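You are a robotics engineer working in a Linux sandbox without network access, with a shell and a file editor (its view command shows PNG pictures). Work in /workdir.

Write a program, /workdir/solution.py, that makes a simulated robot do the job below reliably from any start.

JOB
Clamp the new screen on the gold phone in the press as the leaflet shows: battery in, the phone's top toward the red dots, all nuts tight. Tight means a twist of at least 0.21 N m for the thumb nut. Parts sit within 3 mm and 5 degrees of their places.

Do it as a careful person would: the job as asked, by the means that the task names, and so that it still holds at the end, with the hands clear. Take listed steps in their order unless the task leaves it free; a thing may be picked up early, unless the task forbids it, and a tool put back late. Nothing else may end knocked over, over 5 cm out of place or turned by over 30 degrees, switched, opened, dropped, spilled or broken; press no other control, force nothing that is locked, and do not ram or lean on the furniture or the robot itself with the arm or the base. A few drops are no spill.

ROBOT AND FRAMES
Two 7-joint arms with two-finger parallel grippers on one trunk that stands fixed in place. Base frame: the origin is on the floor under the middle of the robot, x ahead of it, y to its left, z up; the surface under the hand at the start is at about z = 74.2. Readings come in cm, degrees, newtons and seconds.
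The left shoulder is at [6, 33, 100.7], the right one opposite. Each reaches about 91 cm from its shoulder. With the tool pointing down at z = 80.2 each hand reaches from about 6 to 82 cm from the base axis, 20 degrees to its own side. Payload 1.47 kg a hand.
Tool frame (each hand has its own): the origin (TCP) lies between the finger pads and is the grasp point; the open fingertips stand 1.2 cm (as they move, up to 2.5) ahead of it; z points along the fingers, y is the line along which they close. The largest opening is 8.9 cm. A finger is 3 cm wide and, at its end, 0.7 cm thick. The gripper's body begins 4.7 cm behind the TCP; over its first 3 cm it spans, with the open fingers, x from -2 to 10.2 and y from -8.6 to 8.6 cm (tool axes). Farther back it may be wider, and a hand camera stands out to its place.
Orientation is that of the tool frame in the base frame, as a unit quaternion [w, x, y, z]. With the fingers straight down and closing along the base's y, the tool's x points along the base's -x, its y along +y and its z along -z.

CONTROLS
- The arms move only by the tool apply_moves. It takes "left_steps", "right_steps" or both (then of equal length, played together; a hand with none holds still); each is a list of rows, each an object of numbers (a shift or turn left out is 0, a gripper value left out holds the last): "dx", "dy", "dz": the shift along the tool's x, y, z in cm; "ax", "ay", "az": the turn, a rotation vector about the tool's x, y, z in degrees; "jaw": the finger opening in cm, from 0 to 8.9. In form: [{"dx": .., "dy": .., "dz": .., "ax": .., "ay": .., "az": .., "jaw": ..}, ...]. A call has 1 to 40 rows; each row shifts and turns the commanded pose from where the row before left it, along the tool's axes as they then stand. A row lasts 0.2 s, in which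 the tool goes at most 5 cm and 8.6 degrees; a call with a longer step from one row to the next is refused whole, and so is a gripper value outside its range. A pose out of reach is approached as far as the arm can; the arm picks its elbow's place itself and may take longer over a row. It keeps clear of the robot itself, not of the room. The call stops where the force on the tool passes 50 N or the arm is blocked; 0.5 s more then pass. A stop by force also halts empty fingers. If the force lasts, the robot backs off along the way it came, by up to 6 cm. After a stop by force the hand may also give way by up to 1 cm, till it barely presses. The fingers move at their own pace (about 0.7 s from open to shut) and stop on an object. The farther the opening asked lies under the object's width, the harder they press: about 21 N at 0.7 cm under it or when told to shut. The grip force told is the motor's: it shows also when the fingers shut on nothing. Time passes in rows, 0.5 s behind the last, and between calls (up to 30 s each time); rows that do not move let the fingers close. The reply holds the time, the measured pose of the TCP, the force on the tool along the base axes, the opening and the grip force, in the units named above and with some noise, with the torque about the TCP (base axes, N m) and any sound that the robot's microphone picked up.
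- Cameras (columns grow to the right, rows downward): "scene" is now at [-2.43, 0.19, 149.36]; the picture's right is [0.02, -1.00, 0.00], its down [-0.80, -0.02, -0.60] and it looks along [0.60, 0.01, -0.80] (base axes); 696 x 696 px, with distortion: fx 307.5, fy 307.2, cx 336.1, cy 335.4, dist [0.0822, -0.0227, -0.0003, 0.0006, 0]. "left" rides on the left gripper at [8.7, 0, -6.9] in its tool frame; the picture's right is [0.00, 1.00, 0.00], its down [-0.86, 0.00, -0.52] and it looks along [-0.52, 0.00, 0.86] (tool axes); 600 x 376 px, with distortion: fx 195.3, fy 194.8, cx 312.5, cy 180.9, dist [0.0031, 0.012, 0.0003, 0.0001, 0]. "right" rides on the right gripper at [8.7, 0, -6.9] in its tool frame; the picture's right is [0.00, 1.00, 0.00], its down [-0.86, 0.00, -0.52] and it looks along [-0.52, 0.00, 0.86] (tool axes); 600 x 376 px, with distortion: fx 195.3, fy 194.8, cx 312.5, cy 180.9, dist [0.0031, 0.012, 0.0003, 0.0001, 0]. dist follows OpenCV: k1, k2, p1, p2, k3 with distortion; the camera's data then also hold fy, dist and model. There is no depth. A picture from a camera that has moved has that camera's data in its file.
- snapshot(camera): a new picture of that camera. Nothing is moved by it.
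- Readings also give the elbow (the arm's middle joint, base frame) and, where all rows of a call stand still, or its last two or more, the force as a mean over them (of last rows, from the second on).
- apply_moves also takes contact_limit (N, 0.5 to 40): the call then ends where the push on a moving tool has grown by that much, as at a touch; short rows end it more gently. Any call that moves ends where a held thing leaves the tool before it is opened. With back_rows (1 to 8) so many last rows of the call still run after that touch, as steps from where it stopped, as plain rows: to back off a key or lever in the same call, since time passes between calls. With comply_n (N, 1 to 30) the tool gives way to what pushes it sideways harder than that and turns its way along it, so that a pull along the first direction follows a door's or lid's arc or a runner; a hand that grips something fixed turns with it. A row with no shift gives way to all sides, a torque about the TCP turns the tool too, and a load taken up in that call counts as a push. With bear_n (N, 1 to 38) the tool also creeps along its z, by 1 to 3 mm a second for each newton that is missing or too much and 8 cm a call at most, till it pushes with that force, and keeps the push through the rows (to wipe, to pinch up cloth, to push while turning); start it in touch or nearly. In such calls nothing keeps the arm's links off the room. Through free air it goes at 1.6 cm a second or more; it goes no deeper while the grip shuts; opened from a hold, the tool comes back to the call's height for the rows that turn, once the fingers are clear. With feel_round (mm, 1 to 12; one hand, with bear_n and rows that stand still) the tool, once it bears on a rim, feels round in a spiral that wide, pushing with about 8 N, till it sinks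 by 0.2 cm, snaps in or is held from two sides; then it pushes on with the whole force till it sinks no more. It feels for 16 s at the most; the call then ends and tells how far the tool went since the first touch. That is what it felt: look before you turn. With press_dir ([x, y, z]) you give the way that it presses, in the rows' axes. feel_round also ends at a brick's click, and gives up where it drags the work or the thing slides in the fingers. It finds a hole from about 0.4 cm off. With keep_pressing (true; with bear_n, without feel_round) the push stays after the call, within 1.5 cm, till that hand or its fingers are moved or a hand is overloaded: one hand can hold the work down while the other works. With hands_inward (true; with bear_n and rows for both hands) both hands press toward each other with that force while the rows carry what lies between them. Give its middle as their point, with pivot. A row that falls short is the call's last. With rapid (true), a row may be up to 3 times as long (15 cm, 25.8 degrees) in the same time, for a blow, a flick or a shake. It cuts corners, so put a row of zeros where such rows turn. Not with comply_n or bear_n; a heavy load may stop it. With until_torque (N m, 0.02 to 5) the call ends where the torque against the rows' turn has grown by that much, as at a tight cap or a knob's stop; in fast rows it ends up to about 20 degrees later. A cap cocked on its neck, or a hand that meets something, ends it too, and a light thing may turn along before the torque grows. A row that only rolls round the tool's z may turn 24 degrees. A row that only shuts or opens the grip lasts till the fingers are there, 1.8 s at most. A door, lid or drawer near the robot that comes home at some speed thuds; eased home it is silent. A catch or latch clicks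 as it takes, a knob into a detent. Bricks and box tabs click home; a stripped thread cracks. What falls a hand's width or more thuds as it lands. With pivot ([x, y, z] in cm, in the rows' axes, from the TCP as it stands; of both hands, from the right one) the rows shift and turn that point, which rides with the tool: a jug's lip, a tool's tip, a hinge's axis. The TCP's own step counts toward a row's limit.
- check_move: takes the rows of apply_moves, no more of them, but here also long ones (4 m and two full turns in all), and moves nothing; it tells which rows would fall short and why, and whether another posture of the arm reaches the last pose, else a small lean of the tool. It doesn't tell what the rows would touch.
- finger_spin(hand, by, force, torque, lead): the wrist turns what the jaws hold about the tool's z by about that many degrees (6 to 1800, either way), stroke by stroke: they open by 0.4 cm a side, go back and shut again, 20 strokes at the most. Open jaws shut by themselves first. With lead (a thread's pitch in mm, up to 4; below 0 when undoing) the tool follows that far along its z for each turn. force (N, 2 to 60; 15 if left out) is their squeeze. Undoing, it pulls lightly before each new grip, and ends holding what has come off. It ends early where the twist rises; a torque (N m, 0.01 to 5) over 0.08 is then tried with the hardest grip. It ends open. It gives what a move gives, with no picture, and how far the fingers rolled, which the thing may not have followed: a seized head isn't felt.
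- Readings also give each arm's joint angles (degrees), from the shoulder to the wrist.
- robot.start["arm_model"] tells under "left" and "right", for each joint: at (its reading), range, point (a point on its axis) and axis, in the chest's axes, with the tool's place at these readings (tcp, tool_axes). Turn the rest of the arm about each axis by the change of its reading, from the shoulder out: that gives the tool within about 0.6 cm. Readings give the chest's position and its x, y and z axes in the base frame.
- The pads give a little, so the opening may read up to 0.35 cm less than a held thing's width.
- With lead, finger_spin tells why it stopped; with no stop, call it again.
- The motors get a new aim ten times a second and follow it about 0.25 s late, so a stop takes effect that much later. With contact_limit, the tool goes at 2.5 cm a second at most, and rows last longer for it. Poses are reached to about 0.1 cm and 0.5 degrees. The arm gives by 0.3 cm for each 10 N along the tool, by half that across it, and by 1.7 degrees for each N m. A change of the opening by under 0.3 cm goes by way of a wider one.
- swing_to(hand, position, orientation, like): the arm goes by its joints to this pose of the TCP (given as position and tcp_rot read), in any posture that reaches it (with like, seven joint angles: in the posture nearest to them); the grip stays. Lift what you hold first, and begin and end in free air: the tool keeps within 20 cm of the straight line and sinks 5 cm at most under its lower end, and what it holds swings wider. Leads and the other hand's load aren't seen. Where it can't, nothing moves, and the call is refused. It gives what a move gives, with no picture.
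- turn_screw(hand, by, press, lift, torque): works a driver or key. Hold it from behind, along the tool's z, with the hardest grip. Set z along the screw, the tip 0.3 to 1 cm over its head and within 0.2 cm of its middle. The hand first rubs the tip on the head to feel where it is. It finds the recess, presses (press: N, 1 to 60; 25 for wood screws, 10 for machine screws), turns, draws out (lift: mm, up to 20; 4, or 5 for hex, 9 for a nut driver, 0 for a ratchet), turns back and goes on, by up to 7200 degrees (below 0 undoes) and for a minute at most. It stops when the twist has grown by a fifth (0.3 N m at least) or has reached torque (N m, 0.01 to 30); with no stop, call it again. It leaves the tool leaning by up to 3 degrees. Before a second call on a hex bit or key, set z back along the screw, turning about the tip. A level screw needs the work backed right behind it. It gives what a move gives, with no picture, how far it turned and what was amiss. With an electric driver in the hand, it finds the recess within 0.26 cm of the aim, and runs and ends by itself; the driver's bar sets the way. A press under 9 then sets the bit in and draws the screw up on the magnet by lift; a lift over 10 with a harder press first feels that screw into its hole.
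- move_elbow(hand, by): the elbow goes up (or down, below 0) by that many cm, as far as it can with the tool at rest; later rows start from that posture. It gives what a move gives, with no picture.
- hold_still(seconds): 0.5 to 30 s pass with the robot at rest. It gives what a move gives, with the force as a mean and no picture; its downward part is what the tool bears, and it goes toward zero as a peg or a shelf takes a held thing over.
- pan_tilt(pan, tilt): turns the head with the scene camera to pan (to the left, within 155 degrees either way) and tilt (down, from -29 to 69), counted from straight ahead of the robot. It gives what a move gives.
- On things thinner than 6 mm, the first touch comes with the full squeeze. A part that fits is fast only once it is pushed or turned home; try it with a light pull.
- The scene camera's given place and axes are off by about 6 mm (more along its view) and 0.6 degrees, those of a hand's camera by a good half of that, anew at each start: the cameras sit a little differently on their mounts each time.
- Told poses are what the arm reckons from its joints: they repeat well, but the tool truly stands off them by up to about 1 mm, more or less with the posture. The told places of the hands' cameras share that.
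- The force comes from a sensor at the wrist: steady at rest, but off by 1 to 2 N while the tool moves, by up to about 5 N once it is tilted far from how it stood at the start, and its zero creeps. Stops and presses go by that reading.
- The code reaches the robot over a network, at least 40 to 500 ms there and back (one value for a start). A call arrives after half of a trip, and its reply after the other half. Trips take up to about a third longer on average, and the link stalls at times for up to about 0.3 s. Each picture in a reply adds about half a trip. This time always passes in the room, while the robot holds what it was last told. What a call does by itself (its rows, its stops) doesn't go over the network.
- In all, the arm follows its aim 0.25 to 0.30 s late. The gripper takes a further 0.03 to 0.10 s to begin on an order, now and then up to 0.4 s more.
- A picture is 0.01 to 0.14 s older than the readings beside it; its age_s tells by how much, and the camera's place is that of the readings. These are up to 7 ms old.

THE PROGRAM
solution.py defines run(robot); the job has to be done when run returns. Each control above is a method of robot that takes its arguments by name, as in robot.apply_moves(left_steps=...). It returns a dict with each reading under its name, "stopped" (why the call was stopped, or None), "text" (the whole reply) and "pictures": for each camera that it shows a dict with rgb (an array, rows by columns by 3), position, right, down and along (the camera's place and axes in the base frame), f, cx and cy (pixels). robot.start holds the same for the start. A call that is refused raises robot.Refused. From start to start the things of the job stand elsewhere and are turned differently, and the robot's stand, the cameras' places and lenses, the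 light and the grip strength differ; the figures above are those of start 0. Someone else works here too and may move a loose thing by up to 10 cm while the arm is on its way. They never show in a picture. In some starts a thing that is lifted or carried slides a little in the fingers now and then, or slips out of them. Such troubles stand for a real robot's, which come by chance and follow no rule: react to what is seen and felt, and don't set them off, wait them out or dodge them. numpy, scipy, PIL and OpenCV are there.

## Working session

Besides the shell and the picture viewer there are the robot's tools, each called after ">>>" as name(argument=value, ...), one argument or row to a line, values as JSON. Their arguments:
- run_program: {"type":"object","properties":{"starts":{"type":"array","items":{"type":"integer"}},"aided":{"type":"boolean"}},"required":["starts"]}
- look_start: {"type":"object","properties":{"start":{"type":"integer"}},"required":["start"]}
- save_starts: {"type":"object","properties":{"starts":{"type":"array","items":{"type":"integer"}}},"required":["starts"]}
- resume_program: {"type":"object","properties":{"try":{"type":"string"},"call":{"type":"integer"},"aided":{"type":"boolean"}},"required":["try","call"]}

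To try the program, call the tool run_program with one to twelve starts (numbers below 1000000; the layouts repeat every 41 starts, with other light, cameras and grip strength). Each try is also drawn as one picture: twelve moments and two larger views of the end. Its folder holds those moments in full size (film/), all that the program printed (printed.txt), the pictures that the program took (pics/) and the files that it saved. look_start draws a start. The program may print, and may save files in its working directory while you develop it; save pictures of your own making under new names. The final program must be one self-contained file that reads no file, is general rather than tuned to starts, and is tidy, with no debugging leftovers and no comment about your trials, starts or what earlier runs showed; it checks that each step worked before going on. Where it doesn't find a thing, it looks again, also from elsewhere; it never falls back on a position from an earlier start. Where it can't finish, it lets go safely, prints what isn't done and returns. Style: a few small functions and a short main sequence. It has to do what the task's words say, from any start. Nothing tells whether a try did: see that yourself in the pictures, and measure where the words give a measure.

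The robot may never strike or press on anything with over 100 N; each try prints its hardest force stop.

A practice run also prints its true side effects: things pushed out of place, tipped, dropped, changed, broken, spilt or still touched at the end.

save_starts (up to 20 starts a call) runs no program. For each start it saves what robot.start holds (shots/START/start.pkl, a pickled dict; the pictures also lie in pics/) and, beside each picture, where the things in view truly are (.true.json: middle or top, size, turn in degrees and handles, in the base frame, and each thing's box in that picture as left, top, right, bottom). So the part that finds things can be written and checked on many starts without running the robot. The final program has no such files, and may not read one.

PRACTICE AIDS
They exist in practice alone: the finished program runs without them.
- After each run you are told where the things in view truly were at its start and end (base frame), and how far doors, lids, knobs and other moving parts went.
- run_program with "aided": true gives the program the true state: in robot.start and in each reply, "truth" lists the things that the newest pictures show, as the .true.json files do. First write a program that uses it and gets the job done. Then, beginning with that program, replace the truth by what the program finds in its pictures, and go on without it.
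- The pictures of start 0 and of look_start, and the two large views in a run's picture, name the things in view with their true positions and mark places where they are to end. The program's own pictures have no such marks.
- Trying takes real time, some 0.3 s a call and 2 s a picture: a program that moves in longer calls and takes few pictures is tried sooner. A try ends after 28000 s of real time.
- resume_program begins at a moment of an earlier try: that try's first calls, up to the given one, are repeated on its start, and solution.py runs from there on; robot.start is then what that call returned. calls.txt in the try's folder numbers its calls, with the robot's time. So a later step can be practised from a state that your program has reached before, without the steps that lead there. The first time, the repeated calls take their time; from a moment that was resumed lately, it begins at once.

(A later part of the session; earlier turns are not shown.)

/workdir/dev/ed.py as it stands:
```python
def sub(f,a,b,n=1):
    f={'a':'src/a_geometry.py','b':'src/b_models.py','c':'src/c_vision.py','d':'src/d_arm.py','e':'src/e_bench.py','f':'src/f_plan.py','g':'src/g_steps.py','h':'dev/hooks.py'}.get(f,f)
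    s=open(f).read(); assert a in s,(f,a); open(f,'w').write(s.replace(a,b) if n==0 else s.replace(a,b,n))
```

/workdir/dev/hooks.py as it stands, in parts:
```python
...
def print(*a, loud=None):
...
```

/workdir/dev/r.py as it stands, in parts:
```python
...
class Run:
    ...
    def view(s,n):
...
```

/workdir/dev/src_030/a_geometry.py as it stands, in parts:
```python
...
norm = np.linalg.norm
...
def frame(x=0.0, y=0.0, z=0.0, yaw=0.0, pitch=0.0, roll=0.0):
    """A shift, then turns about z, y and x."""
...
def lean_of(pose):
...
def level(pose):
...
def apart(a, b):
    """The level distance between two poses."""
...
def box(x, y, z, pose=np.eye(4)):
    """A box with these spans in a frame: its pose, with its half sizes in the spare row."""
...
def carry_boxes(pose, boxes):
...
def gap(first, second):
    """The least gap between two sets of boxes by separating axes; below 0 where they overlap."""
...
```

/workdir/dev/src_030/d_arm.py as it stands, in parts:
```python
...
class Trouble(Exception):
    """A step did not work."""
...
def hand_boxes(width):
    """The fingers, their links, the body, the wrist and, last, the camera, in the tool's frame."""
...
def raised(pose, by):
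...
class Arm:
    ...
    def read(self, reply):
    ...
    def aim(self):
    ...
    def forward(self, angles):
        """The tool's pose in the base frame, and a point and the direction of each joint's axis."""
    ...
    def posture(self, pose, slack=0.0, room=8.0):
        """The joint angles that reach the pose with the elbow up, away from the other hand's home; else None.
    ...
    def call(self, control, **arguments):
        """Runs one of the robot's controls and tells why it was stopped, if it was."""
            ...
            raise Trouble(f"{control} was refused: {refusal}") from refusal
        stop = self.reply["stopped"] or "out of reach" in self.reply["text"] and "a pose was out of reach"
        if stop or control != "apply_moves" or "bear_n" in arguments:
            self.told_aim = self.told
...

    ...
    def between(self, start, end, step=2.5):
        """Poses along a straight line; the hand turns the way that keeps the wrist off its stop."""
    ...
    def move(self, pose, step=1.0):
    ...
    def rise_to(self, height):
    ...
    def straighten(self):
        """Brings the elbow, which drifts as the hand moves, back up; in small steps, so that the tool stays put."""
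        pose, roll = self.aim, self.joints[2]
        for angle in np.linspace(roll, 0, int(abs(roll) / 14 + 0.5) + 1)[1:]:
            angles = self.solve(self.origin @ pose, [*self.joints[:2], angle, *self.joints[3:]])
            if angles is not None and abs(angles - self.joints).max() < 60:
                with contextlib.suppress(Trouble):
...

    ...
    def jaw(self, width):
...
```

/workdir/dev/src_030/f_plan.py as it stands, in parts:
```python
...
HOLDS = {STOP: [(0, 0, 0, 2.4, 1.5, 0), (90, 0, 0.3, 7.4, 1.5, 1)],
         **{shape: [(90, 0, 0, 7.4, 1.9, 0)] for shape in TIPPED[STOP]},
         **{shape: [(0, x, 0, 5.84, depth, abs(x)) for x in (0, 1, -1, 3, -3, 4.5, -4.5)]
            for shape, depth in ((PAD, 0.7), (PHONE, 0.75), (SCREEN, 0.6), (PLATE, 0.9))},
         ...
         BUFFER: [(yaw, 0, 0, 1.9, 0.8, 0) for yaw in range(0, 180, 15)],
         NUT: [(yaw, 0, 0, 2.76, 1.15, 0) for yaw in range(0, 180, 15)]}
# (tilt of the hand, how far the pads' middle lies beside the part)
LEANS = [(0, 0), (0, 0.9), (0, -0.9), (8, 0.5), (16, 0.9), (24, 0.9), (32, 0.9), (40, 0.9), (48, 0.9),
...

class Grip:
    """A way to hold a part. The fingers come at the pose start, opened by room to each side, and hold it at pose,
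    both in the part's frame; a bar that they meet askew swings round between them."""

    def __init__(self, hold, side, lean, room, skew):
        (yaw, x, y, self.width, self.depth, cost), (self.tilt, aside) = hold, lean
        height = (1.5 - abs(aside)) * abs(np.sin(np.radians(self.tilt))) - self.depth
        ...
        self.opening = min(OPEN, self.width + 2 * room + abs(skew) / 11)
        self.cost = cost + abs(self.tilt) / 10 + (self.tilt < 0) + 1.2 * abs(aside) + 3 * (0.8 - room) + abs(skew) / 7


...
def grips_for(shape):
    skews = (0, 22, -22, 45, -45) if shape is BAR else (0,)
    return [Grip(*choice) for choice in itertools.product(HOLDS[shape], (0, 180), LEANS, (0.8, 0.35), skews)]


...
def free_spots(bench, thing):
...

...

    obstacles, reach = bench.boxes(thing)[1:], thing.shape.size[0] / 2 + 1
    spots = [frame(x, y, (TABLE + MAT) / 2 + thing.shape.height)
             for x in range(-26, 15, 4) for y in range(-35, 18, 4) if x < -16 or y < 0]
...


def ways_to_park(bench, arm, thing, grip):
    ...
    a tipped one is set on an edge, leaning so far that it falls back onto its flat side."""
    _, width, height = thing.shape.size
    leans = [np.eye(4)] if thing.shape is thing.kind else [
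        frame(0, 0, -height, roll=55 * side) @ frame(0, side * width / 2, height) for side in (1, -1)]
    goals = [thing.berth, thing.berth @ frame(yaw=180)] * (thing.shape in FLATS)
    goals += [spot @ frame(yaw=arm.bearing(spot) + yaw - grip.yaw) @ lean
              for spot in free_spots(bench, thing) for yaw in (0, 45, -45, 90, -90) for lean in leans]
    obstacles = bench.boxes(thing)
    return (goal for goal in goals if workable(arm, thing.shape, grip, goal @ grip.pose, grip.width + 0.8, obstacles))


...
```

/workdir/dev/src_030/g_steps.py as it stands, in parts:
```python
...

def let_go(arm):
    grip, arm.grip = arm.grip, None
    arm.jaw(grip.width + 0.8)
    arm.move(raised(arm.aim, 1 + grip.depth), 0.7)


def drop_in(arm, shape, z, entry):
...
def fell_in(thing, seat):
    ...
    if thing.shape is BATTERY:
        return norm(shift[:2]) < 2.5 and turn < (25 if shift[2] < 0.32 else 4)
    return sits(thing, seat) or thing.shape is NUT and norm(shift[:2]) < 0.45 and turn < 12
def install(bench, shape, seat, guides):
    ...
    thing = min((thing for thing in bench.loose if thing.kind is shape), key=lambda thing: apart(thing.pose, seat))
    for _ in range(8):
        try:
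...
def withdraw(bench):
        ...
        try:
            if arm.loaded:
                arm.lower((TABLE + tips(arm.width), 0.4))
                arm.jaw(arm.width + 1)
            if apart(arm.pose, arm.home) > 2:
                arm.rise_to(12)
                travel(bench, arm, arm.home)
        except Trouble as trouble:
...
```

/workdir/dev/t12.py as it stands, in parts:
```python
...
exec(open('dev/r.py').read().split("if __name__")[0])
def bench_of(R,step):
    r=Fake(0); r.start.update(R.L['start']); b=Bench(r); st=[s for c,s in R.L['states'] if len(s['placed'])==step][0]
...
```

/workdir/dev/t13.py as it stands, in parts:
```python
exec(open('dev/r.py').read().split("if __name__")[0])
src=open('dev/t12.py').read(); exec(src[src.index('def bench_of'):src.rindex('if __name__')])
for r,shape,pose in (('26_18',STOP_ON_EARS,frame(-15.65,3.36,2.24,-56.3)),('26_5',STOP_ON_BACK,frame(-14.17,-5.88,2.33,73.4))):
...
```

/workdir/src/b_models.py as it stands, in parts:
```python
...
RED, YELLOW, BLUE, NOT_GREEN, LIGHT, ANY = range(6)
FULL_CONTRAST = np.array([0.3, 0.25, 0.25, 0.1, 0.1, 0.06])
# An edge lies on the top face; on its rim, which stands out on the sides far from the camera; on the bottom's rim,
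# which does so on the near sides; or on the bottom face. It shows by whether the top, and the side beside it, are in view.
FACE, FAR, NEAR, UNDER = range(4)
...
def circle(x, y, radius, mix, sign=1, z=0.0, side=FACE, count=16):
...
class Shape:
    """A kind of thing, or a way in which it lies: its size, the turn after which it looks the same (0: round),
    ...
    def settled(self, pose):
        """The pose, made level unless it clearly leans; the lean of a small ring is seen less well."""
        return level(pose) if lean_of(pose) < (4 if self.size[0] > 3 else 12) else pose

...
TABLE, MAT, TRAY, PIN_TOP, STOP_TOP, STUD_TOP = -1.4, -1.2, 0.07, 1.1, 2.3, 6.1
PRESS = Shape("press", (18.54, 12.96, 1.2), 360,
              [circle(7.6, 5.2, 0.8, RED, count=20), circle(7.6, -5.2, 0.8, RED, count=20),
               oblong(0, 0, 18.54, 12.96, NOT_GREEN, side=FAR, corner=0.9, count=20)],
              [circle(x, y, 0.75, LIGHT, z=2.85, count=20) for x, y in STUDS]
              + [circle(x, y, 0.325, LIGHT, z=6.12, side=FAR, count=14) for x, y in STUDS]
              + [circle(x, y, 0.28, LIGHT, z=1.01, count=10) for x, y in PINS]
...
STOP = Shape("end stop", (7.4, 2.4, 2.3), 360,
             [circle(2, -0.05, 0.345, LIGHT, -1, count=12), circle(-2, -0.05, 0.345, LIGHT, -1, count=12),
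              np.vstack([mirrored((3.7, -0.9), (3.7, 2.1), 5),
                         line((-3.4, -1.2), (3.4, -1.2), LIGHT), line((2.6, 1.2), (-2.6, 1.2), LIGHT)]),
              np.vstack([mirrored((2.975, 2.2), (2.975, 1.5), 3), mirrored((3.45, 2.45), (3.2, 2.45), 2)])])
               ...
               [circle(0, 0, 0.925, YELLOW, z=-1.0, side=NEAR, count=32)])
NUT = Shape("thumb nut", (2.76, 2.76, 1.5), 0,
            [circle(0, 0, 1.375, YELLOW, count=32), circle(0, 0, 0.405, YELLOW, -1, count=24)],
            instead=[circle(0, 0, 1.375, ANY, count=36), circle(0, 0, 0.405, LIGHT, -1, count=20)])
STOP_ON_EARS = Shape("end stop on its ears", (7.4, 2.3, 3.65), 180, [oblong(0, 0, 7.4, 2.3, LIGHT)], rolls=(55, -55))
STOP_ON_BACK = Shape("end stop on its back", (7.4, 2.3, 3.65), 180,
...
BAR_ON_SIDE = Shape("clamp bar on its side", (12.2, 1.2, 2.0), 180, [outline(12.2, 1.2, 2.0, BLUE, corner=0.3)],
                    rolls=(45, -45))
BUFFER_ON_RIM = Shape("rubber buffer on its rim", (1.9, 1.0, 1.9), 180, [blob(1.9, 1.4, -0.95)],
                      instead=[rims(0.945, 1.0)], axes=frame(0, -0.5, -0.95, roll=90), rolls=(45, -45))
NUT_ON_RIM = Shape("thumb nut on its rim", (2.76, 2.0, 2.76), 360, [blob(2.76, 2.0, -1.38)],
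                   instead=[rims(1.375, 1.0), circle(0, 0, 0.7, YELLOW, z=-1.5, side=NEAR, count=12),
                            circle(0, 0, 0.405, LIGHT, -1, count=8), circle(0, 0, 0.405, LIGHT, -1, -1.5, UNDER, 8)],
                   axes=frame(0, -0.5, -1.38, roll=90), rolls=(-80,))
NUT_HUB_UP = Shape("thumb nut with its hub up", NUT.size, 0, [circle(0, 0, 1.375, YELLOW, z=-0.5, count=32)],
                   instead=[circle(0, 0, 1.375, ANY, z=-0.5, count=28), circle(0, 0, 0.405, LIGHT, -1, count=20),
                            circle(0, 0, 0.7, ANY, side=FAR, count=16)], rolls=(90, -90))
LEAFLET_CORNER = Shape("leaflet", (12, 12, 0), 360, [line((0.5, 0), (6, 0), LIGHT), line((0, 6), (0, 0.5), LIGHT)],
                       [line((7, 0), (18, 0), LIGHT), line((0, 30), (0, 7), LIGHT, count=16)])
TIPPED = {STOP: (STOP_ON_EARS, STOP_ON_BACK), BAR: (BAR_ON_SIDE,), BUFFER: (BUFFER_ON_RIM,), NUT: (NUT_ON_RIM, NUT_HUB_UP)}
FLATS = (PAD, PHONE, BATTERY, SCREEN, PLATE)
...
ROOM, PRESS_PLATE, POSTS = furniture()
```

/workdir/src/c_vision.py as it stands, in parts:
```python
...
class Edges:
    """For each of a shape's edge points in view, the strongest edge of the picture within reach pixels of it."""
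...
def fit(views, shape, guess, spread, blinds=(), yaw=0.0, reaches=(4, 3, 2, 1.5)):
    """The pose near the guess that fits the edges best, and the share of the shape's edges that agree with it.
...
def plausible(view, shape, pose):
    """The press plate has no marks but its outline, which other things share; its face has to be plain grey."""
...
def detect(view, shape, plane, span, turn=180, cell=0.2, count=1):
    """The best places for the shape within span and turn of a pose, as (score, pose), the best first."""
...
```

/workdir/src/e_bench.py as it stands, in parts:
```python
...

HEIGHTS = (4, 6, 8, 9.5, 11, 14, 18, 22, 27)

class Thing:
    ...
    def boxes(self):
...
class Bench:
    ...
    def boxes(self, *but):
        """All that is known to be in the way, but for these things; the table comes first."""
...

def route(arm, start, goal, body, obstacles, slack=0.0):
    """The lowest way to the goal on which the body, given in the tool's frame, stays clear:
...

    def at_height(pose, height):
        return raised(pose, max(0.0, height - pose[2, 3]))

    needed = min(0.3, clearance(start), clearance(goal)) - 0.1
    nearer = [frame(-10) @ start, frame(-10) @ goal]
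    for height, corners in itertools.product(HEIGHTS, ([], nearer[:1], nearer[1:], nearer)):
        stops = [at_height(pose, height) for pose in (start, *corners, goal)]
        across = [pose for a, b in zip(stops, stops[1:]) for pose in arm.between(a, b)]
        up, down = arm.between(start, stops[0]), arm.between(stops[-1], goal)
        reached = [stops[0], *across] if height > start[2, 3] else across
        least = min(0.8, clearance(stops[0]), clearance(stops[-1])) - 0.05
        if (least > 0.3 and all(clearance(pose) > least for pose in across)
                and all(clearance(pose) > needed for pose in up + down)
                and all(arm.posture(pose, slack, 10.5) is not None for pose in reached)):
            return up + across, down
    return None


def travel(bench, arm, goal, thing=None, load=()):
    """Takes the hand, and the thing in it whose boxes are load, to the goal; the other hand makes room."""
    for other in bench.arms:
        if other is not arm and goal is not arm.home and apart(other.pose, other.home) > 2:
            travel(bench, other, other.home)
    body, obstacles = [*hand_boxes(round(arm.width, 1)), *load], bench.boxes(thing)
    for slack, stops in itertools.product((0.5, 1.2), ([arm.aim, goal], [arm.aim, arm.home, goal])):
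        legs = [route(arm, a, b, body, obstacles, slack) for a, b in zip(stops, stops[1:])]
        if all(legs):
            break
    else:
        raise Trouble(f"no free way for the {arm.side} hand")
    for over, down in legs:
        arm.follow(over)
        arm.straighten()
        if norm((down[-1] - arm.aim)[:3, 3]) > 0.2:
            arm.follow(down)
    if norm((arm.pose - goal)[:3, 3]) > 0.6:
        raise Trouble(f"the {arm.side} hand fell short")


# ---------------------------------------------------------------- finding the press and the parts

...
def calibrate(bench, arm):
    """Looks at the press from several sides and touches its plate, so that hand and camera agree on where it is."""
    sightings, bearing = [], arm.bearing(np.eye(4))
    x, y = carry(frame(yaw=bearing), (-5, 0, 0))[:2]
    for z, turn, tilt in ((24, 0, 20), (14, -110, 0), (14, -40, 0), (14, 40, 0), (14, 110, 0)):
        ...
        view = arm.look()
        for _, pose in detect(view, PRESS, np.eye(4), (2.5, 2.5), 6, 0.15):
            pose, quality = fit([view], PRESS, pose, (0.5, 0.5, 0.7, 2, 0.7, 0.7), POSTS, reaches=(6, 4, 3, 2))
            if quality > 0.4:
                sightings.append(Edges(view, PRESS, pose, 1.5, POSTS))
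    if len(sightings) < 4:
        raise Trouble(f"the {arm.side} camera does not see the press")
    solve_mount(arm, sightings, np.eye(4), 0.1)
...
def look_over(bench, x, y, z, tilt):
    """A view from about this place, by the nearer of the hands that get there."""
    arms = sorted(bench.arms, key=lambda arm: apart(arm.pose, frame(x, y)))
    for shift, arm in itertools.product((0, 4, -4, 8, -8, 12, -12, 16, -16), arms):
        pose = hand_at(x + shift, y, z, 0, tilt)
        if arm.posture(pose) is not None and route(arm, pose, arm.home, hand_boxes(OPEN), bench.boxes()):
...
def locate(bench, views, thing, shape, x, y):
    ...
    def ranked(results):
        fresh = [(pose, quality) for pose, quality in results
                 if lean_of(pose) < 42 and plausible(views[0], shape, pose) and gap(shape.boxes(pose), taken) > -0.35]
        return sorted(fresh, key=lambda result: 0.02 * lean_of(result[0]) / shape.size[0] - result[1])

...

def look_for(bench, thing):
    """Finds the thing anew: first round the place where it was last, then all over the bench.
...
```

```bash
cd /workdir && cat > /tmp/e6.py <<'E'
exec(open('dev/ed.py').read())
# ---- models
sub('b','''        """The pose, made level unless it clearly leans; the lean of a small ring is seen less well."""
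        return level(pose) if lean_of(pose) < (4 if self.size[0] > 3 else 12) else pose''',
'''        """The pose, made level unless it clearly leans; the lean of a small or tipped thing is seen less well."""
        return level(pose) if lean_of(pose) < (15 if self.rolls else 4 if self.size[0] > 3 else 12) else pose''')
sub('b','''NUT = Shape("thumb nut", (2.76, 2.76, 1.5), 0,
            [circle(0, 0, 1.375, YELLOW, count=32), circle(0, 0, 0.405, YELLOW, -1, count=24)],
            instead=[circle(0, 0, 1.375, ANY, count=36), circle(0, 0, 0.405, LIGHT, -1, count=20)])
''','''NUT_DISC = Shape("disc of a thumb nut", (2.76, 2.76, 1.0), 0, [circle(0, 0, 1.375, ANY, count=36)])
NUT_BORE = Shape("bore of a thumb nut", (0.81, 0.81, 1.5), 0, [circle(0, 0, 0.405, LIGHT, -1, count=20)])
NUT = Shape("thumb nut", (2.76, 2.76, 1.5), 0,
            [circle(0, 0, 1.375, YELLOW, count=32), circle(0, 0, 0.405, YELLOW, -1, count=24)],
            instead=NUT_DISC.marks + NUT_BORE.marks)
''')
sub('b','''                   instead=[circle(0, 0, 1.375, ANY, z=-0.5, count=28), circle(0, 0, 0.405, LIGHT, -1, count=20),
                            circle(0, 0, 0.7, ANY, side=FAR, count=16)], rolls=(90, -90))''',
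'''                   instead=[circle(0, 0, 1.375, ANY, z=-0.5, count=36), *NUT_BORE.marks], rolls=(85, -85))''')
sub('b','NUT: (NUT_ON_RIM, NUT_HUB_UP)}','NUT: (NUT_ON_RIM,)}')
# ---- arm
sub('d','''        stop = self.reply["stopped"] or "out of reach" in self.reply["text"] and "a pose was out of reach"
''','''        stop = (self.reply["stopped"] or "out of reach" in self.reply["text"] and "a pose was out of reach"
                or self.grip and not self.loaded and "the held thing has left the fingers")
''')
# ---- route
s=open('src/e_bench.py').read()
a,b=s.index('def route('),s.index('def travel(')
s=s[:a]+'''def at_height(pose, height):
    return raised(pose, height - pose[2, 3])


def profile(line, floors, free):
    """The poses of a line, each as little over its floor as it has to be to be free, with slopes between; else None."""
    heights = []
    for pose, floor in zip(line, floors):
        heights.append(next((z for z in np.unique(np.maximum(HEIGHTS, floor)) if free(at_height(pose, z))), None))
        if heights[-1] is None:
            return None
    index = np.arange(len(line))
    sloped = (heights - 2.5 * np.maximum(abs(index[:, None] - index) - 1, 0)).max(1)
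    poses = [at_height(pose, z) for pose, z in zip(line, sloped)]
    return poses if all(free(pose) for pose, z in zip(poses, heights) if pose[2, 3] > z + 0.5) else None


def route(arm, start, goal, body, obstacles, slack=0.0, low=False):
    """A way to the goal on which the body, given in the tool's frame, stays clear: the poses up and across, and those
    down; None if there is none. A low way hugs the bench, so that a thing that slips does not fall far."""
    def clearance(pose):
        return gap(carry_boxes(pose, body), obstacles)

    def free(pose):
        return clearance(pose) > margin and (np.allclose(pose, start) or arm.posture(pose, slack, 10.5) is not None)

    needed = min(0.3, clearance(start), clearance(goal)) - 0.1
    nearer = [frame(-10) @ start, frame(-10) @ goal]
    for margin, corners in itertools.product((0.75, 0.3), ([], nearer[:1], nearer[1:], nearer)):
        stops = [start, *corners, goal]
        line = [start] + [pose for a, b in zip(stops, stops[1:]) for pose in arm.between(a, b)]
        floors = [start[2, 3], *(0 if low else pose[2, 3] for pose in line[1:-1]), goal[2, 3]]
        if across := profile(line, floors, free):
            up, down = arm.between(start, across[0]), arm.between(across[-1], goal)
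            if all(clearance(pose) > needed for pose in up + down):
                return up + across[1:], down
    return None


'''+s[b:]
open('src/e_bench.py','w').write(s)
sub('e','HEIGHTS = (4, 6,','HEIGHTS = (4.5, 6,')
sub('e','''    for slack, stops in itertools.product((0.5, 1.2), ([arm.aim, goal], [arm.aim, arm.home, goal])):
        legs = [route(arm, a, b, body, obstacles, slack) for a, b in zip(stops, stops[1:])]
''','''    home = at_height(arm.home, 6) if thing else arm.home
    for slack, stops in itertools.product((0.5, 1.2), ([arm.aim, goal], [arm.aim, home, goal])):
        legs = [route(arm, a, b, body, obstacles, slack, bool(thing)) for a, b in zip(stops, stops[1:])]
''')
# ---- calibration
sub('e','''    sightings, bearing = [], arm.bearing(np.eye(4))
''','''    arm.origin = bench.left.origin
    sightings, plane, bearing = [], np.eye(4), arm.bearing(np.eye(4))
''')
sub('e','detect(view, PRESS, np.eye(4), (2.5, 2.5), 6, 0.15)','detect(view, PRESS, plane, (2.5, 2.5), 6, 0.15)')
sub('e','''                sightings.append(Edges(view, PRESS, pose, 1.5, POSTS))
''','''                sightings.append(Edges(view, PRESS, pose, 1.5, POSTS))
                plane = frame(z=pose[2, 3])
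''')
# ---- look_for
sub('e','''        fresh = [(pose, quality) for pose, quality in results
                 if lean_of(pose) < 42 and plausible(views[0], shape, pose) and gap(shape.boxes(pose), taken) > -0.35]
''','''        fresh = [(pose, quality) for pose, quality in results
                 if lean_of(pose) < 42 and plausible(views[0], shape, pose) and gap(shape.boxes(pose), taken) > -0.35]
''')
s=open('src/e_bench.py').read()
s=s[:s.index('def look_for(')]+'''def which_way_up(views, pose):
    """The shape and pose of a nut that lies flat: with its hub up, its bore opens well above its disc."""
    disc, bore = (fit(views, part, pose, (0.5, 0.5, 0.5, 0.01, 0.01, 0.01))[0] for part in (NUT_DISC, NUT_BORE))
    return (NUT_HUB_UP, disc @ frame(z=0.5)) if bore[2, 3] - disc[2, 3] > 0.19 else (NUT, pose)


def look_for(bench, thing):
    """Finds the thing anew: first round the place where it was last, then all over the bench.
    A tipped thing shows few marks, so a sighting of that counts for less."""
    last, places, sightings = thing.pose[:2, 3], itertools.product((-22, 0, 20), (-32, -11, 10, 30)), []
    for x, y in [last, *sorted(places, key=lambda place: norm(place - last))]:
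        views = [look_over(bench, x - 4, np.clip(y, -31, 30) + aside, 15, 20) for aside in (-5, 5)]
        for shape in (thing.kind, *TIPPED.get(thing.kind, ())):
            pose, quality = locate(bench, views, thing, shape, x, y)
            if quality > 0.68:
                merit, pose = quality - 0.1 * (shape is not thing.kind), shape.settled(pose)
                sightings.append((merit, *(which_way_up(views, pose) if shape is NUT else (shape, pose))))
        if any(merit > 0.7 for merit, _, _ in sightings):
            break
    if not sightings:
        raise Trouble(f"the {thing.kind.name} is not to be seen")
    thing.merit, thing.shape, thing.pose = max(sightings, key=lambda sighting: sighting[0])
'''
open('src/e_bench.py','w').write(s)
# ---- plan
sub('f','''         **{shape: [(90, 0, 0, 7.4, 1.9, 0)] for shape in TIPPED[STOP]},
''','')
sub('f','''         NUT: [(yaw, 0, 0, 2.76, 1.15, 0) for yaw in range(0, 180, 15)]}
''','''         NUT: [(yaw, 0, 0, 2.76, 1.15, 0) for yaw in range(0, 180, 15)],
         **{shape: [(90, 0, 0, 7.4, 1.9, 0), (0, 0, 0, 2.3, 1.9, 20)] for shape in TIPPED[STOP]},
         BAR_ON_SIDE: [(0, x, 0, 1.2, 0.6, abs(x) / 1.5) for x in (0, 1.5, -1.5, 3.5, -3.5)],
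         BUFFER_ON_RIM: [(90, 0, 0, 1.9, 1.6, 0), (0, 0, 0, 1.0, 0.7, 2)],
         NUT_ON_RIM: [(90, 0, 0, 2.76, 2.4, 0), (0, 0, 0.25, 1.5, 2.0, 20)],
         NUT_HUB_UP: [(yaw, 0, 0, 2.76, 1.35, 0) for yaw in range(0, 180, 15)]}
''')
sub('f','''    both in the part's frame; a bar that they meet askew swings round between them."""

    def __init__(self, hold, side, lean, room, skew):''','''    both in the part's frame; a bar that they meet askew swings round between them.
    rests are the poses, over a point of the bench, in which they can leave a tipped part to fall right."""

    def __init__(self, shape, hold, side, lean, room, skew):''')
sub('f','''        self.cost = cost + abs(self.tilt) / 10 + (self.tilt < 0) + 1.2 * abs(aside) + 3 * (0.8 - room) + abs(skew) / 7
''','''        self.rests = [rest for rest in leanings(shape, 0 if shape.period else yaw - 90) if lean_of(rest @ self.pose) < 63
                      and gap(carry_boxes(rest @ self.pose, hand_boxes(self.width + 0.8)), [UNDERGROUND]) > 0.1]
        self.cost = (cost + abs(self.tilt) / 10 + (self.tilt < 0) + 1.2 * abs(aside) + 3 * (0.8 - room) + abs(skew) / 7
                     + 20 * (not self.rests))
''')
sub('f','''

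class Grip:''','''UNDERGROUND = box((-50, 50), (-50, 50), (-10, 0))


def leanings(shape, yaw):
    """The poses of a tipped thing when it is rolled onto an edge, about a level axis at this yaw."""
    _, width, height = shape.size
    return [frame(z=height * np.cos(angle) + width / 2 * abs(np.sin(angle)), yaw=yaw, roll=roll) @ frame(yaw=-yaw)
            for roll, angle in zip(shape.rolls, np.radians(shape.rolls))]


class Grip:''')
sub('f','return [Grip(*choice) for','return [Grip(shape, *choice) for')
sub('f','frame(x, y, (TABLE + MAT) / 2 + thing.shape.height)','frame(x, y, (TABLE + MAT) / 2)')
sub('f','''    _, width, height = thing.shape.size
    leans = [np.eye(4)] if thing.shape is thing.kind else [
        frame(0, 0, -height, roll=55 * side) @ frame(0, side * width / 2, height) for side in (1, -1)]
''','')
sub('f','''    goals += [spot @ frame(yaw=arm.bearing(spot) + yaw - grip.yaw) @ lean
              for spot in free_spots(bench, thing) for yaw in (0, 45, -45, 90, -90) for lean in leans]
''','''    goals += [spot @ frame(yaw=arm.bearing(spot) + yaw - grip.yaw) @ rest for spot in free_spots(bench, thing)
              for yaw in (0, 45, -45, 90, -90) for rest in grip.rests or [frame(z=thing.shape.height)]]
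''')
# ---- steps
sub('g','''def let_go(arm):
    grip, arm.grip = arm.grip, None
    arm.jaw(grip.width + 0.8)
    arm.move(raised(arm.aim, 1 + grip.depth), 0.7)
''','''def let_go(arm):
    """Opens the fingers and draws them up along the part's sides."""
    grip, arm.grip = arm.grip, None
    arm.jaw(grip.width + 0.8)
    arm.move(arm.aim @ frame(*(1 + grip.depth) * arm.aim[2, :3] * (1, 0, 1)), 0.7)
''')
sub('g','turn < (25 if shift[2] < 0.32 else 4)','turn < (25 if lean_of(thing.pose) > 3 or shift[2] < 0.32 else 4)')
sub('g','for _ in range(8):','for _ in range(12):')
sub('g','''        try:
            if arm.loaded:''','''        arm.grip = None
        try:
            if arm.loaded:''')
sub('g','''                arm.rise_to(12)
                travel(bench, arm, arm.home)''','''                travel(bench, arm, arm.home)''')
E
python /tmp/e6.py && python dev/build.py && python dev/lint.py | grep -v "unused local"; cat dev/t7.py | head -50; grep -n "not back" -B6 runs/030_start54/log.txt | cut -c1-220 | tail -12
```

```text
1507 lines
unused {'depth'}
long 122 123 # which does so on the near sides; or on the bottom face. It
1388 lines
"""offline plan of the whole job from a run's surveyed stock"""
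exec(open('dev/t3.py').read().split("if __name__")[0])
def stock(run):
    d=glob.glob(f'runs/{run}')[0]; s=int(d.split('start')[1]); L=pickle.load(open(d+'/log.pkl','rb')); r=Fake(0); r.start.update(L['start']); b=Bench(r); st=L['states'][0][1]
    for a,(o,m,g) in zip(b.arms,st['arms']): a.origin=o
    by={sh.name:sh for sh in NEEDED}; b.leaflet=st.get('leaflet',leaflet(20.3,{16:-17.8,13:-23.9}.get(s,-21.3),42.6))
    b.loose=[Thing(by[x[0]],level(x[1]),x[2]) for x in st['loose']]
    return b
def whole(b,name):
    out=[]; t0=time.time()
    for shape,seat,g in STEPS:
        c=[t for t in b.loose if t.shape is shape]
        if not c: continue
        th=min(c,key=lambda t:apart(t.pose,seat)); s=shape.name.split()[-1][:3]+':'
        try:
            for k in range(3):
                arm,grip,goal,direct=plan(b,th,seat); s+=f"{arm.side[0]}{grip.tilt}"+('' if grip.opening-grip.width>1.2 else 'n')+('' if grip.centred or grip.tilt else 'o')+('' if direct else '>')
                A=level(th.pose)@grip.start; s+='' if np.allclose(grip.start,grip.pose) else 's'
                s+='*'*int(gap(carry_boxes(A,hand_boxes(grip.opening)),b.boxes(th))<.12)
                rt(arm,arm.home,raised(A,HOVER),hand_boxes(grip.opening),b.boxes())
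                held=inv(grip.pose)
                rt(arm,raised(A,2),raised(goal@grip.pose,g-seat[2,3]+shape.height+.5 if direct else 1.5),hand_boxes(grip.width)+shape.boxes(held),b.boxes(th))
                th.pose=goal
                if direct: break
        except Trouble as e: s+=' !!'+str(e)+str(show(th.pose))
        b.loose.remove(th); th.pose=seat; b.placed.append(th); out.append(s)
    print(name,b.left.origin[:2,3],round(time.time()-t0),' '.join(out),flush=True)
def rt(arm,a,g,body,ob):
    if not any(all(route(arm,p,q,body,ob,sl) for p,q in zip(st,st[1:])) for sl in (.5,1.2) for st in ([a,g],[a,arm.home,g])): raise Trouble('no free way')
if __name__=='__main__':
    for r in sys.argv[1:]: whole(stock(r),r)
1064-    #1159 t2149 r swing_totravel/straighten/swing [-25.95  35.01  15.04   0.13  20.04] w8.88 g0.1 F[-0.1, 0.5, -0.2] T[-0.08, -0.06, -0.04]
1065-    #1160 t2150 r swing_totravel/straighten/swing [-26.03  35.    15.01   0.13  20.04] w8.88 g0.0 F[0.1, 0.6, -0.3] T[-0.08, -0.05, -0.05]
1066-  !! look_for: the clamp bar is not to be seen
1067-Trying again: the clamp bar is not to be seen
1068-The job is not done: the clamp bar is not in place
1069-    #1162 t2154 r withdraw/travel/follow [-25.3   22.05  16.98  -0.27  16.55] w8.88 g0.1 F[0.4, 0.3, -0.1] T[-0.05, 0.01, -0.04] STOP a pose was out of reach
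1070:The right hand is not back: a pose was out of reach
```

```bash
cd /workdir && python - <<'E'
exec(open('dev/r.py').read().split("if __name__")[0])
R=Run('30_54')
for c in R.L['calls'][-5:]: print(c[1][:110],c[4],c[5])
print(R.L['calls'][-1][2][:900])
import glob,collections
for f in sorted(glob.glob('runs/030*/log.txt')+glob.glob('runs/026*/log.txt')):
    for l in open(f):
        if 'STOP a pose' in l: print(f[5:-8],l[4:100].strip())
E
```

```text
#1157 t2147 r swing_totravel/straighten/swing [-26.02  34.98  14.95   0.15  19.92] w8.88 g0.1 F[0.3, 0.7, -0.4 [-89.  -96.4  38.6  43.6 117.5 106.7  55. ] [8.78, -3.4, 101.48]
#1158 t2148 r swing_totravel/straighten/swing [-26.03  34.99  15.02   0.11  20.04] w8.88 g0.1 F[0.3, 0.4, 0.2] [-91.  -98.7  31.2  45.2 125.  109.3  55.9] [9.2, -3.4, 100.69]
#1159 t2149 r swing_totravel/straighten/swing [-25.95  35.01  15.04   0.13  20.04] w8.88 g0.1 F[-0.1, 0.5, -0. [ -95.6 -101.    18.7   45.8  137.8  113.2   58.8] [10.6, -3.59, 100.02]
#1160 t2150 r swing_totravel/straighten/swing [-26.03  35.    15.01   0.13  20.04] w8.88 g0.0 F[0.1, 0.6, -0.3 [-100.9 -102.4    5.6   46.9  151.7  116.7   62.9] [12.1, -3.89, 99.48]
#1162 t2154 r withdraw/travel/follow [-25.3   22.05  16.98  -0.27  16.55] w8.88 g0.1 F[0.4, 0.3, -0.1] T[-0.05 [ -79.7 -116.    34.2   90.8  116.8  125.2   33.1] [3.89, -4.7, 91.81]
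t: 2153.8
left_position: [56.0, 32.29, 101.38]
left_tcp_rot: [-0.001, 1.0, 0.0, -0.003]
left_force: [-0.7, -0.6, -0.5]
left_wrist_torque: [0.09, -0.11, -0.03]
left_grip_width: 8.84
left_grasp_force: 0.1
left_joint angles: [3.2, 4.6, -2.4, 103.7, 0.2, 72.0, 0.7]
left_elbow: [13.59, 32.78, 129.51]
right_position: [32.67, 21.6, 92.35]
right_tcp_rot: [-0.002, 0.99, -0.001, 0.144]
right_force: [0.4, 0.3, -0.1]
right_wrist_torque: [-0.05, 0.01, -0.04]
right_grip_width: 8.88
right_grasp_force: 0.1
right_joint angles: [-79.7, -116.0, 34.2, 90.8, 116.8, 125.2, 33.1]
right_elbow: [3.89, -4.7, 91.81]
right hand out of reach, approached as far as the arm can: row 7 (row 7: the arm would meet the robot's body; short by 1.7 cm and 0.0 degrees)
right joints allow a turn about the tool's z of: [0.0, -200.0]
chest position: [0.01, 0.0, 100.7]
chest axes: [[1.0, 0.0, 0.0], [0.0, 1.0, 0.0], [0.0, 0.0, 1.0]
030_start54 #1162 t2154 r withdraw/travel/follow [-25.3   22.05  16.98  -0.27  16.55] w8.88 g0.1 F[0.4, 0.3,
```

```bash
cd /workdir && python - <<'E'
exec(open('dev/r.py').read().split("if __name__")[0])
src=open('dev/t12.py').read(); exec(src[src.index('def bench_of'):src.rindex('if __name__')])
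import glob,collections
for d in sorted(glob.glob('runs/030*')+glob.glob('runs/026*')):
    R=Run(d[5:8]+'_'+d.split('start')[1]); b=bench_of(R,0); out=[]; last=-9; mb=0
    for c in R.L['calls']:
        if c[0]<8: continue
        arm=b.left if c[6]=='left' else b.right; be=-arm.sign*arm.bearing(c[3]); mb=max(mb,be) if 'look_over' not in c[1] else mb
        if c[4][1]<-35 or abs(c[4][2])>75:
            if c[0]>last+12: out.append(f"#{c[0]}{c[6][0]} {c[3][:3,3].round()} b{be:.0f} {c[4][:3].round()}")
            last=c[0]
    print(d[5:],round(mb),len(out),out[:3])
R=Run('30_54')
for c in R.L['calls']:
    if 1140<c[0]<1157: print(c[1][:90],c[4])
E
```

```text
026_start10 58 4 ['#59r [-22. -34.  22.] b15 [ 16. -53.   4.]', '#139r [-22. -40.  27.] b4 [ 21. -36. -13.]', '#321r [-22. -40.  27.] b4 [ 21. -36. -13.]']
026_start11 55 4 ['#59r [-22. -34.  22.] b6 [  5. -57.   3.]', '#72r [-22. -40.  27.] b-5 [ 21. -37. -20.]', '#122r [-22. -40.  27.] b-5 [ 14. -36. -15.]']
026_start13 52 2 ['#58r [-22. -34.  22.] b-3 [ -4. -58.   0.]', '#122r [-22. -40.  27.] b-14 [ 14. -36. -22.]']
026_start14 56 4 ['#59r [-22. -34.  22.] b8 [  6. -59.   3.]', '#72r [-22. -40.  27.] b-4 [ 21. -39. -20.]', '#95r [-22. -40.  27.] b-4 [ -4. -36.  -0.]']
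026_start16 51 1 ['#60r [-22. -34.  22.] b6 [  4. -43.   3.]']
026_start17 56 8 ['#60r [-22. -34.  22.] b7 [  6. -58.   3.]', '#73r [-22. -40.  27.] b-5 [ 21. -39. -20.]', '#98r [-22. -40.  27.] b-5 [ -4. -36.  -0.]']
026_start18 67 23 ['#61r [-22. -34.  22.] b6 [  5. -58.   3.]', '#74r [-22. -40.  27.] b-5 [ 22. -39. -20.]', '#122r [-22. -40.  27.] b-5 [ 41. -44. -34.]']
026_start19 55 4 ['#60r [-22. -34.  22.] b6 [  5. -57.   3.]', '#73r [-22. -40.  27.] b-5 [ 21. -37. -20.]', '#121r [-22. -40.  27.] b-6 [ 14. -35. -15.]']
026_start2 47 1 ['#59r [-22. -34.  22.] b-3 [ -0. -44.  -3.]']
026_start3 52 1 ['#61r [-22. -34.  22.] b-12 [-13. -55.  -4.]']
026_start5 62 7 ['#59r [-22. -34.  22.] b-3 [ -1. -43.  -3.]', '#123r [-26. -36.  15.] b-7 [ 20. -49. -34.]', '#208r [-26. -36.  15.] b-7 [ 20. -49. -34.]']
026_start9 55 5 ['#60r [-22. -34.  22.] b7 [  5. -58.   4.]', '#73r [-22. -40.  27.] b-5 [ 21. -37. -20.]', '#137r [-22. -40.  27.] b-5 [ 24. -39. -22.]']
030_start41 55 7 ['#60r [-22. -34.  22.] b6 [  5. -57.   3.]', '#73r [-22. -40.  27.] b-5 [ 21. -37. -20.]', '#127r [-22. -40.  27.] b-5 [ 14. -37. -15.]']
030_start42 69 21 ['#59r [-22. -34.  22.] b-3 [ -5. -58.   1.]', '#120r [-22. -40.  27.] b-14 [  7. -35. -17.]', '#346r [-22. -40.  27.] b-14 [  5. -35. -15.]']
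030_start45 58 7 ['#58r [-22. -34.  22.] b6 [  5. -58.   3.]', '#71r [-22. -40.  27.] b-5 [ 22. -38. -21.]', '#121r [-22. -40.  27.] b-5 [ 13. -37. -14.]']
030_start46 62 8 ['#58r [-22. -34.  22.] b-3 [ -0. -43.  -3.]', '#301r [-26. -36.  15.] b-7 [  9. -45. -21.]', '#388r [-26. -36.  15.] b-7 [  6. -44. -18.]']
030_start47 65 3 ['#58r [-22. -34.  22.] b24 [ 24. -47.   6.]', '#348r [-34. -19.  15.] b58 [ 28. -36.  40.]', '#464r [-22. -40.  27.] b14 [ 34. -35. -16.]']
030_start48 33 1 ['#45r [-22. -40.  27.] b-13 [  4. -35. -13.]']
030_start49 51 1 ['#60r [-22. -34.  22.] b5 [  4. -42.   3.]']
030_start53 58 5 ['#57r [-22. -34.  22.] b15 [ 16. -53.   5.]', '#120r [-22. -40.  27.] b4 [ 21. -36. -13.]', '#313r [-22. -40.  27.] b5 [ 20. -36. -12.]']
030_start54 69 3 ['#59r [-22. -34.  22.] b-3 [ -4. -58.   0.]', '#116r [-22. -40.  27.] b-14 [ 15. -37. -22.]', '#319r [-26. -36.  15.] b-8 [  8. -65. -24.]']
030_start56 56 1 ['#61r [-22. -34.  22.] b14 [ 13. -40.   4.]']
030_start57 51 1 ['#59r [-22. -34.  22.] b5 [  4. -42.   2.]']
030_start59 55 4 ['#59r [-22. -34.  22.] b6 [  5. -57.   3.]', '#72r [-22. -40.  27.] b-5 [ 22. -38. -21.]', '#96r [-22. -40.  27.] b-5 [ -5. -35.  -0.]']
#1142 t2118 l look_over/travel/follow [15.93 34.82 14.94  0.16 19.92] w8.84 g0.1 F[-1.3, - [-2.8 30.8  1.9 92.3 -1.  37.  -0.5]
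#1144 t2122 l look_over/travel/follow [-4.07 24.82 15.    0.16 20.04] w8.84 g0.0 F[-1.3, - [  6.9  -2.6   4.  138.3  -8.6  25.   18.3]
#1146 t2124 l look_over/travel/follow [-4.09 34.84 14.98  0.07 19.92] w8.84 g0.0 F[-1.6, - [  2.3  -4.2  -4.  140.3   0.8  24.   -2.3]
#1148 t2127 l travel/travel/follow [-2.06 32.85 25.95 -0.08  0.36] w8.84 g0.1 F[-0.7, -0.5 [  3.2   4.5  -2.4 103.9   0.1  71.9   0.7]
#1149 t2134 r look_over/travel/follow [-25.92  24.92  14.98   0.07  19.93] w8.88 g0.0 F[0. [-69.1 -41.8 127.5  89.9  16.4  55.   60. ]
#1150 t2135 r swing_totravel/straighten/swing [-25.97  25.03  15.03   0.13  20.17] w8.88 g [-61.  -52.3 112.3  89.   33.8  59.4  50.2]
#1151 t2136 r swing_totravel/straighten/swing [-25.96  24.96  14.96   0.05  20.15] w8.88 g [-57.3 -64.2  99.6  87.6  49.8  67.2  42.7]
#1153 t2140 r look_over/travel/follow [-26.    34.99  15.11  -0.37  19.81] w8.88 g0.1 F[0. [-83.4 -66.7 120.7  46.   35.1  76.3  61.1]
#1154 t2142 r swing_totravel/straighten/swing [-25.95  34.96  15.08  -0.18  19.81] w8.88 g [-80.9 -72.  106.7  45.5  49.3  80.1  57.3]
#1155 t2143 r swing_totravel/straighten/swing [-26.01  35.    14.98  -0.18  19.81] w8.88 g [-80.2 -77.3  94.1  44.6  62.1  84.6  55. ]
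#1156 t2144 r swing_totravel/straighten/swing [-26.02  34.99  14.95  -0.16  19.81] w8.88 g [-80.6 -82.4  81.5  44.   74.8  89.5  53.5]
```

```bash
cd /workdir && cat > /tmp/e7.py <<'E'
exec(open('dev/ed.py').read())
sub('d','''        pose, roll = self.aim, self.joints[2]
''','''        def elbow(joints):
            return self.forward(joints)[1][3, 2]

        pose, roll = self.aim, self.joints[2]
''')
sub('d','if angles is not None and abs(angles - self.joints).max() < 60:','if angles is not None and abs(angles - self.joints).max() < 60 and elbow(angles) > elbow(self.joints) - 1:')
sub('e','''    """A view from about this place, by the nearer of the hands that get there."""
    arms = sorted(bench.arms, key=lambda arm: apart(arm.pose, frame(x, y)))
    for shift, arm in itertools.product((0, 4, -4, 8, -8, 12, -12, 16, -16), arms):
''','''    """A view from about this place, by a hand that gets there, is near, and need not reach far across."""
    def cost(choice):
        return abs(choice[0]) + apart(choice[1].pose, frame(x, y)) / 25 + max(0, -choice[1].sign * y - 10)

    for shift, arm in sorted(itertools.product((0, 4, -4, 8, -8, 12, -12, 16, -16), bench.arms), key=cost):
''')
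sub('b','''# An edge lies on the top face; on its rim, which stands out on the sides far from the camera; on the bottom's rim,
# which does so on the near sides; or on the bottom face. It shows by whether the top, and the side beside it, are in view.''',
'''# An edge lies on the top face; on its rim, which stands out on the sides far from the camera; on the bottom's rim,
# which does so on the near sides; or on the bottom face. It shows by whether the top and the side by it are in view.''')
sub('dev/t7.py','''hand_boxes(grip.width)+shape.boxes(held),b.boxes(th))''','''hand_boxes(grip.width)+shape.boxes(held),b.boxes(th),True); s+=PROF[0]''')
sub('dev/t7.py','''def rt(arm,a,g,body,ob):
    if not any(all(route(arm,p,q,body,ob,sl) for p,q in zip(st,st[1:])) for sl in (.5,1.2) for st in ([a,g],[a,arm.home,g])): raise Trouble('no free way')''',
'''PROF=['']
def rt(arm,a,g,body,ob,low=False):
    for sl in (.5,1.2):
        for st in ([a,g],[a,at_height(arm.home,6) if low else arm.home,g]):
            legs=[route(arm,p,q,body,ob,sl,low) for p,q in zip(st,st[1:])]
            if all(legs):
                z=np.array([p[2,3] for l in legs for p in l[0]]); PROF[0]=f"({(z<6.1).sum()}/{len(z)},{z.max():.0f}{'H'*(len(st)>2)})"; return
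    raise Trouble('no free way')''')
E
python /tmp/e7.py; python dev/build.py; (python dev/t7.py 026_start16 030_start42 > /tmp/a.txt 2>&1 &); python dev/t7.py 030_start46 030_start59 026_start19; cat /tmp/a.txt
```

```text
1512 lines
030_start46 [63.03 -0.42] 12 sto:l8(4/16,11) sto:r0(12/16,8) pad:l0(2/9,10) pho:l0(6/13,10) bat:l0(9/16,10) scr:l0(7/13,10) pad:l0(2/9,10) pla:l0(10/16,10) bar:r0(10/23,11) bar:r0(7/15,11) buf:l0(2/9,11) buf:r16(4/11,11) buf:r24>(15/15,4)r0(4/9,11) buf:r0(12/19,11) nut:r8>(6/13,11)l0(5/16,11) nut:r0(1/7,11) nut:r0(8/15,11) nut:r48>*(12/18,11)r0(5/16,11)
030_start59 [57.88  4.5 ] 3 sto:l0(8/18,11) sto:r0(11/18,11) pad:l0(2/9,10) pho:l0(5/12,10) bat:l0(10/16,10) scr:l0(5/12,10) pad:l0(1/9,10) pla:l0(9/16,10) bar:r0(3/9,11) bar:r0(8/14,11) buf:l0o(3/8,11) buf:l0o(2/7,11) buf:r0(4/8,11) buf:r0(8/17,11) nut:l0(9/18,11) nut:r0(6/15,11) nut:r0(7/15,11) nut:r0o>(10/12,8)r0(4/15,11)
026_start19 [57.95  4.42] 4 sto:r0(1/8,11) sto:r0(8/15,11) pad:l0(1/8,10) pho:l0(6/13,10) bat:l0(9/15,10) scr:l0(3/10,10) pad:l0(2/10,10) pla:l0(6/13,10) bar:r0(2/10,11) bar:r0(4/13,11) buf:r0(3/8,11) buf:r0(4/8,11) buf:r32>(15/18,8)r0(4/9,11) buf:r0(10/20,11) nut:l8>(7/14,11)r0(3/15,11) nut:r0(1/8,11) nut:r0(12/17,11) nut:r0(11/20,11)
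026_start16 [62.93  4.48] 8 sto:l0(3/14,11) sto:r0(12/14,8) pad:l0(1/8,10) pho:l0(6/13,10) bat:l0(10/16,10) scr:l0(5/12,10) pad:l0(2/10,10) pla:l0(8/15,10) bar:l0(2/10,11) bar:r0(11/17,11) buf:l0o(1/12,11) buf:r0(1/7,11) buf:r0(6/10,11) buf:r8(7/16,11) nut:r8>(11/11,4)l0(3/15,11) nut:r0(10/15,11) nut:r0(8/15,11) nut:r32>(7/16,11)r0(4/15,11)
030_start42 [57.9  -0.51] 5 sto:r0(4/9,8) sto:r0(15/17,8) pad:l0(2/9,10) pho:l0(5/12,10) bat:l0(10/16,10) scr:l0(5/12,10) pad:l0(1/9,10) pla:l0(9/16,10) bar:r0(1/9,11) bar:r0(6/13,11) buf:l0(2/9,11) buf:r0(8/12,11) buf:r0(8/12,11) buf:r-20>(12/12,4)r0(3/10,11) nut:l8>(5/13,11)r0(3/15,11) nut:r0(4/15,11) nut:r0o>(12/12,6)r0(7/16,11) nut:l0(9/15,11)
```

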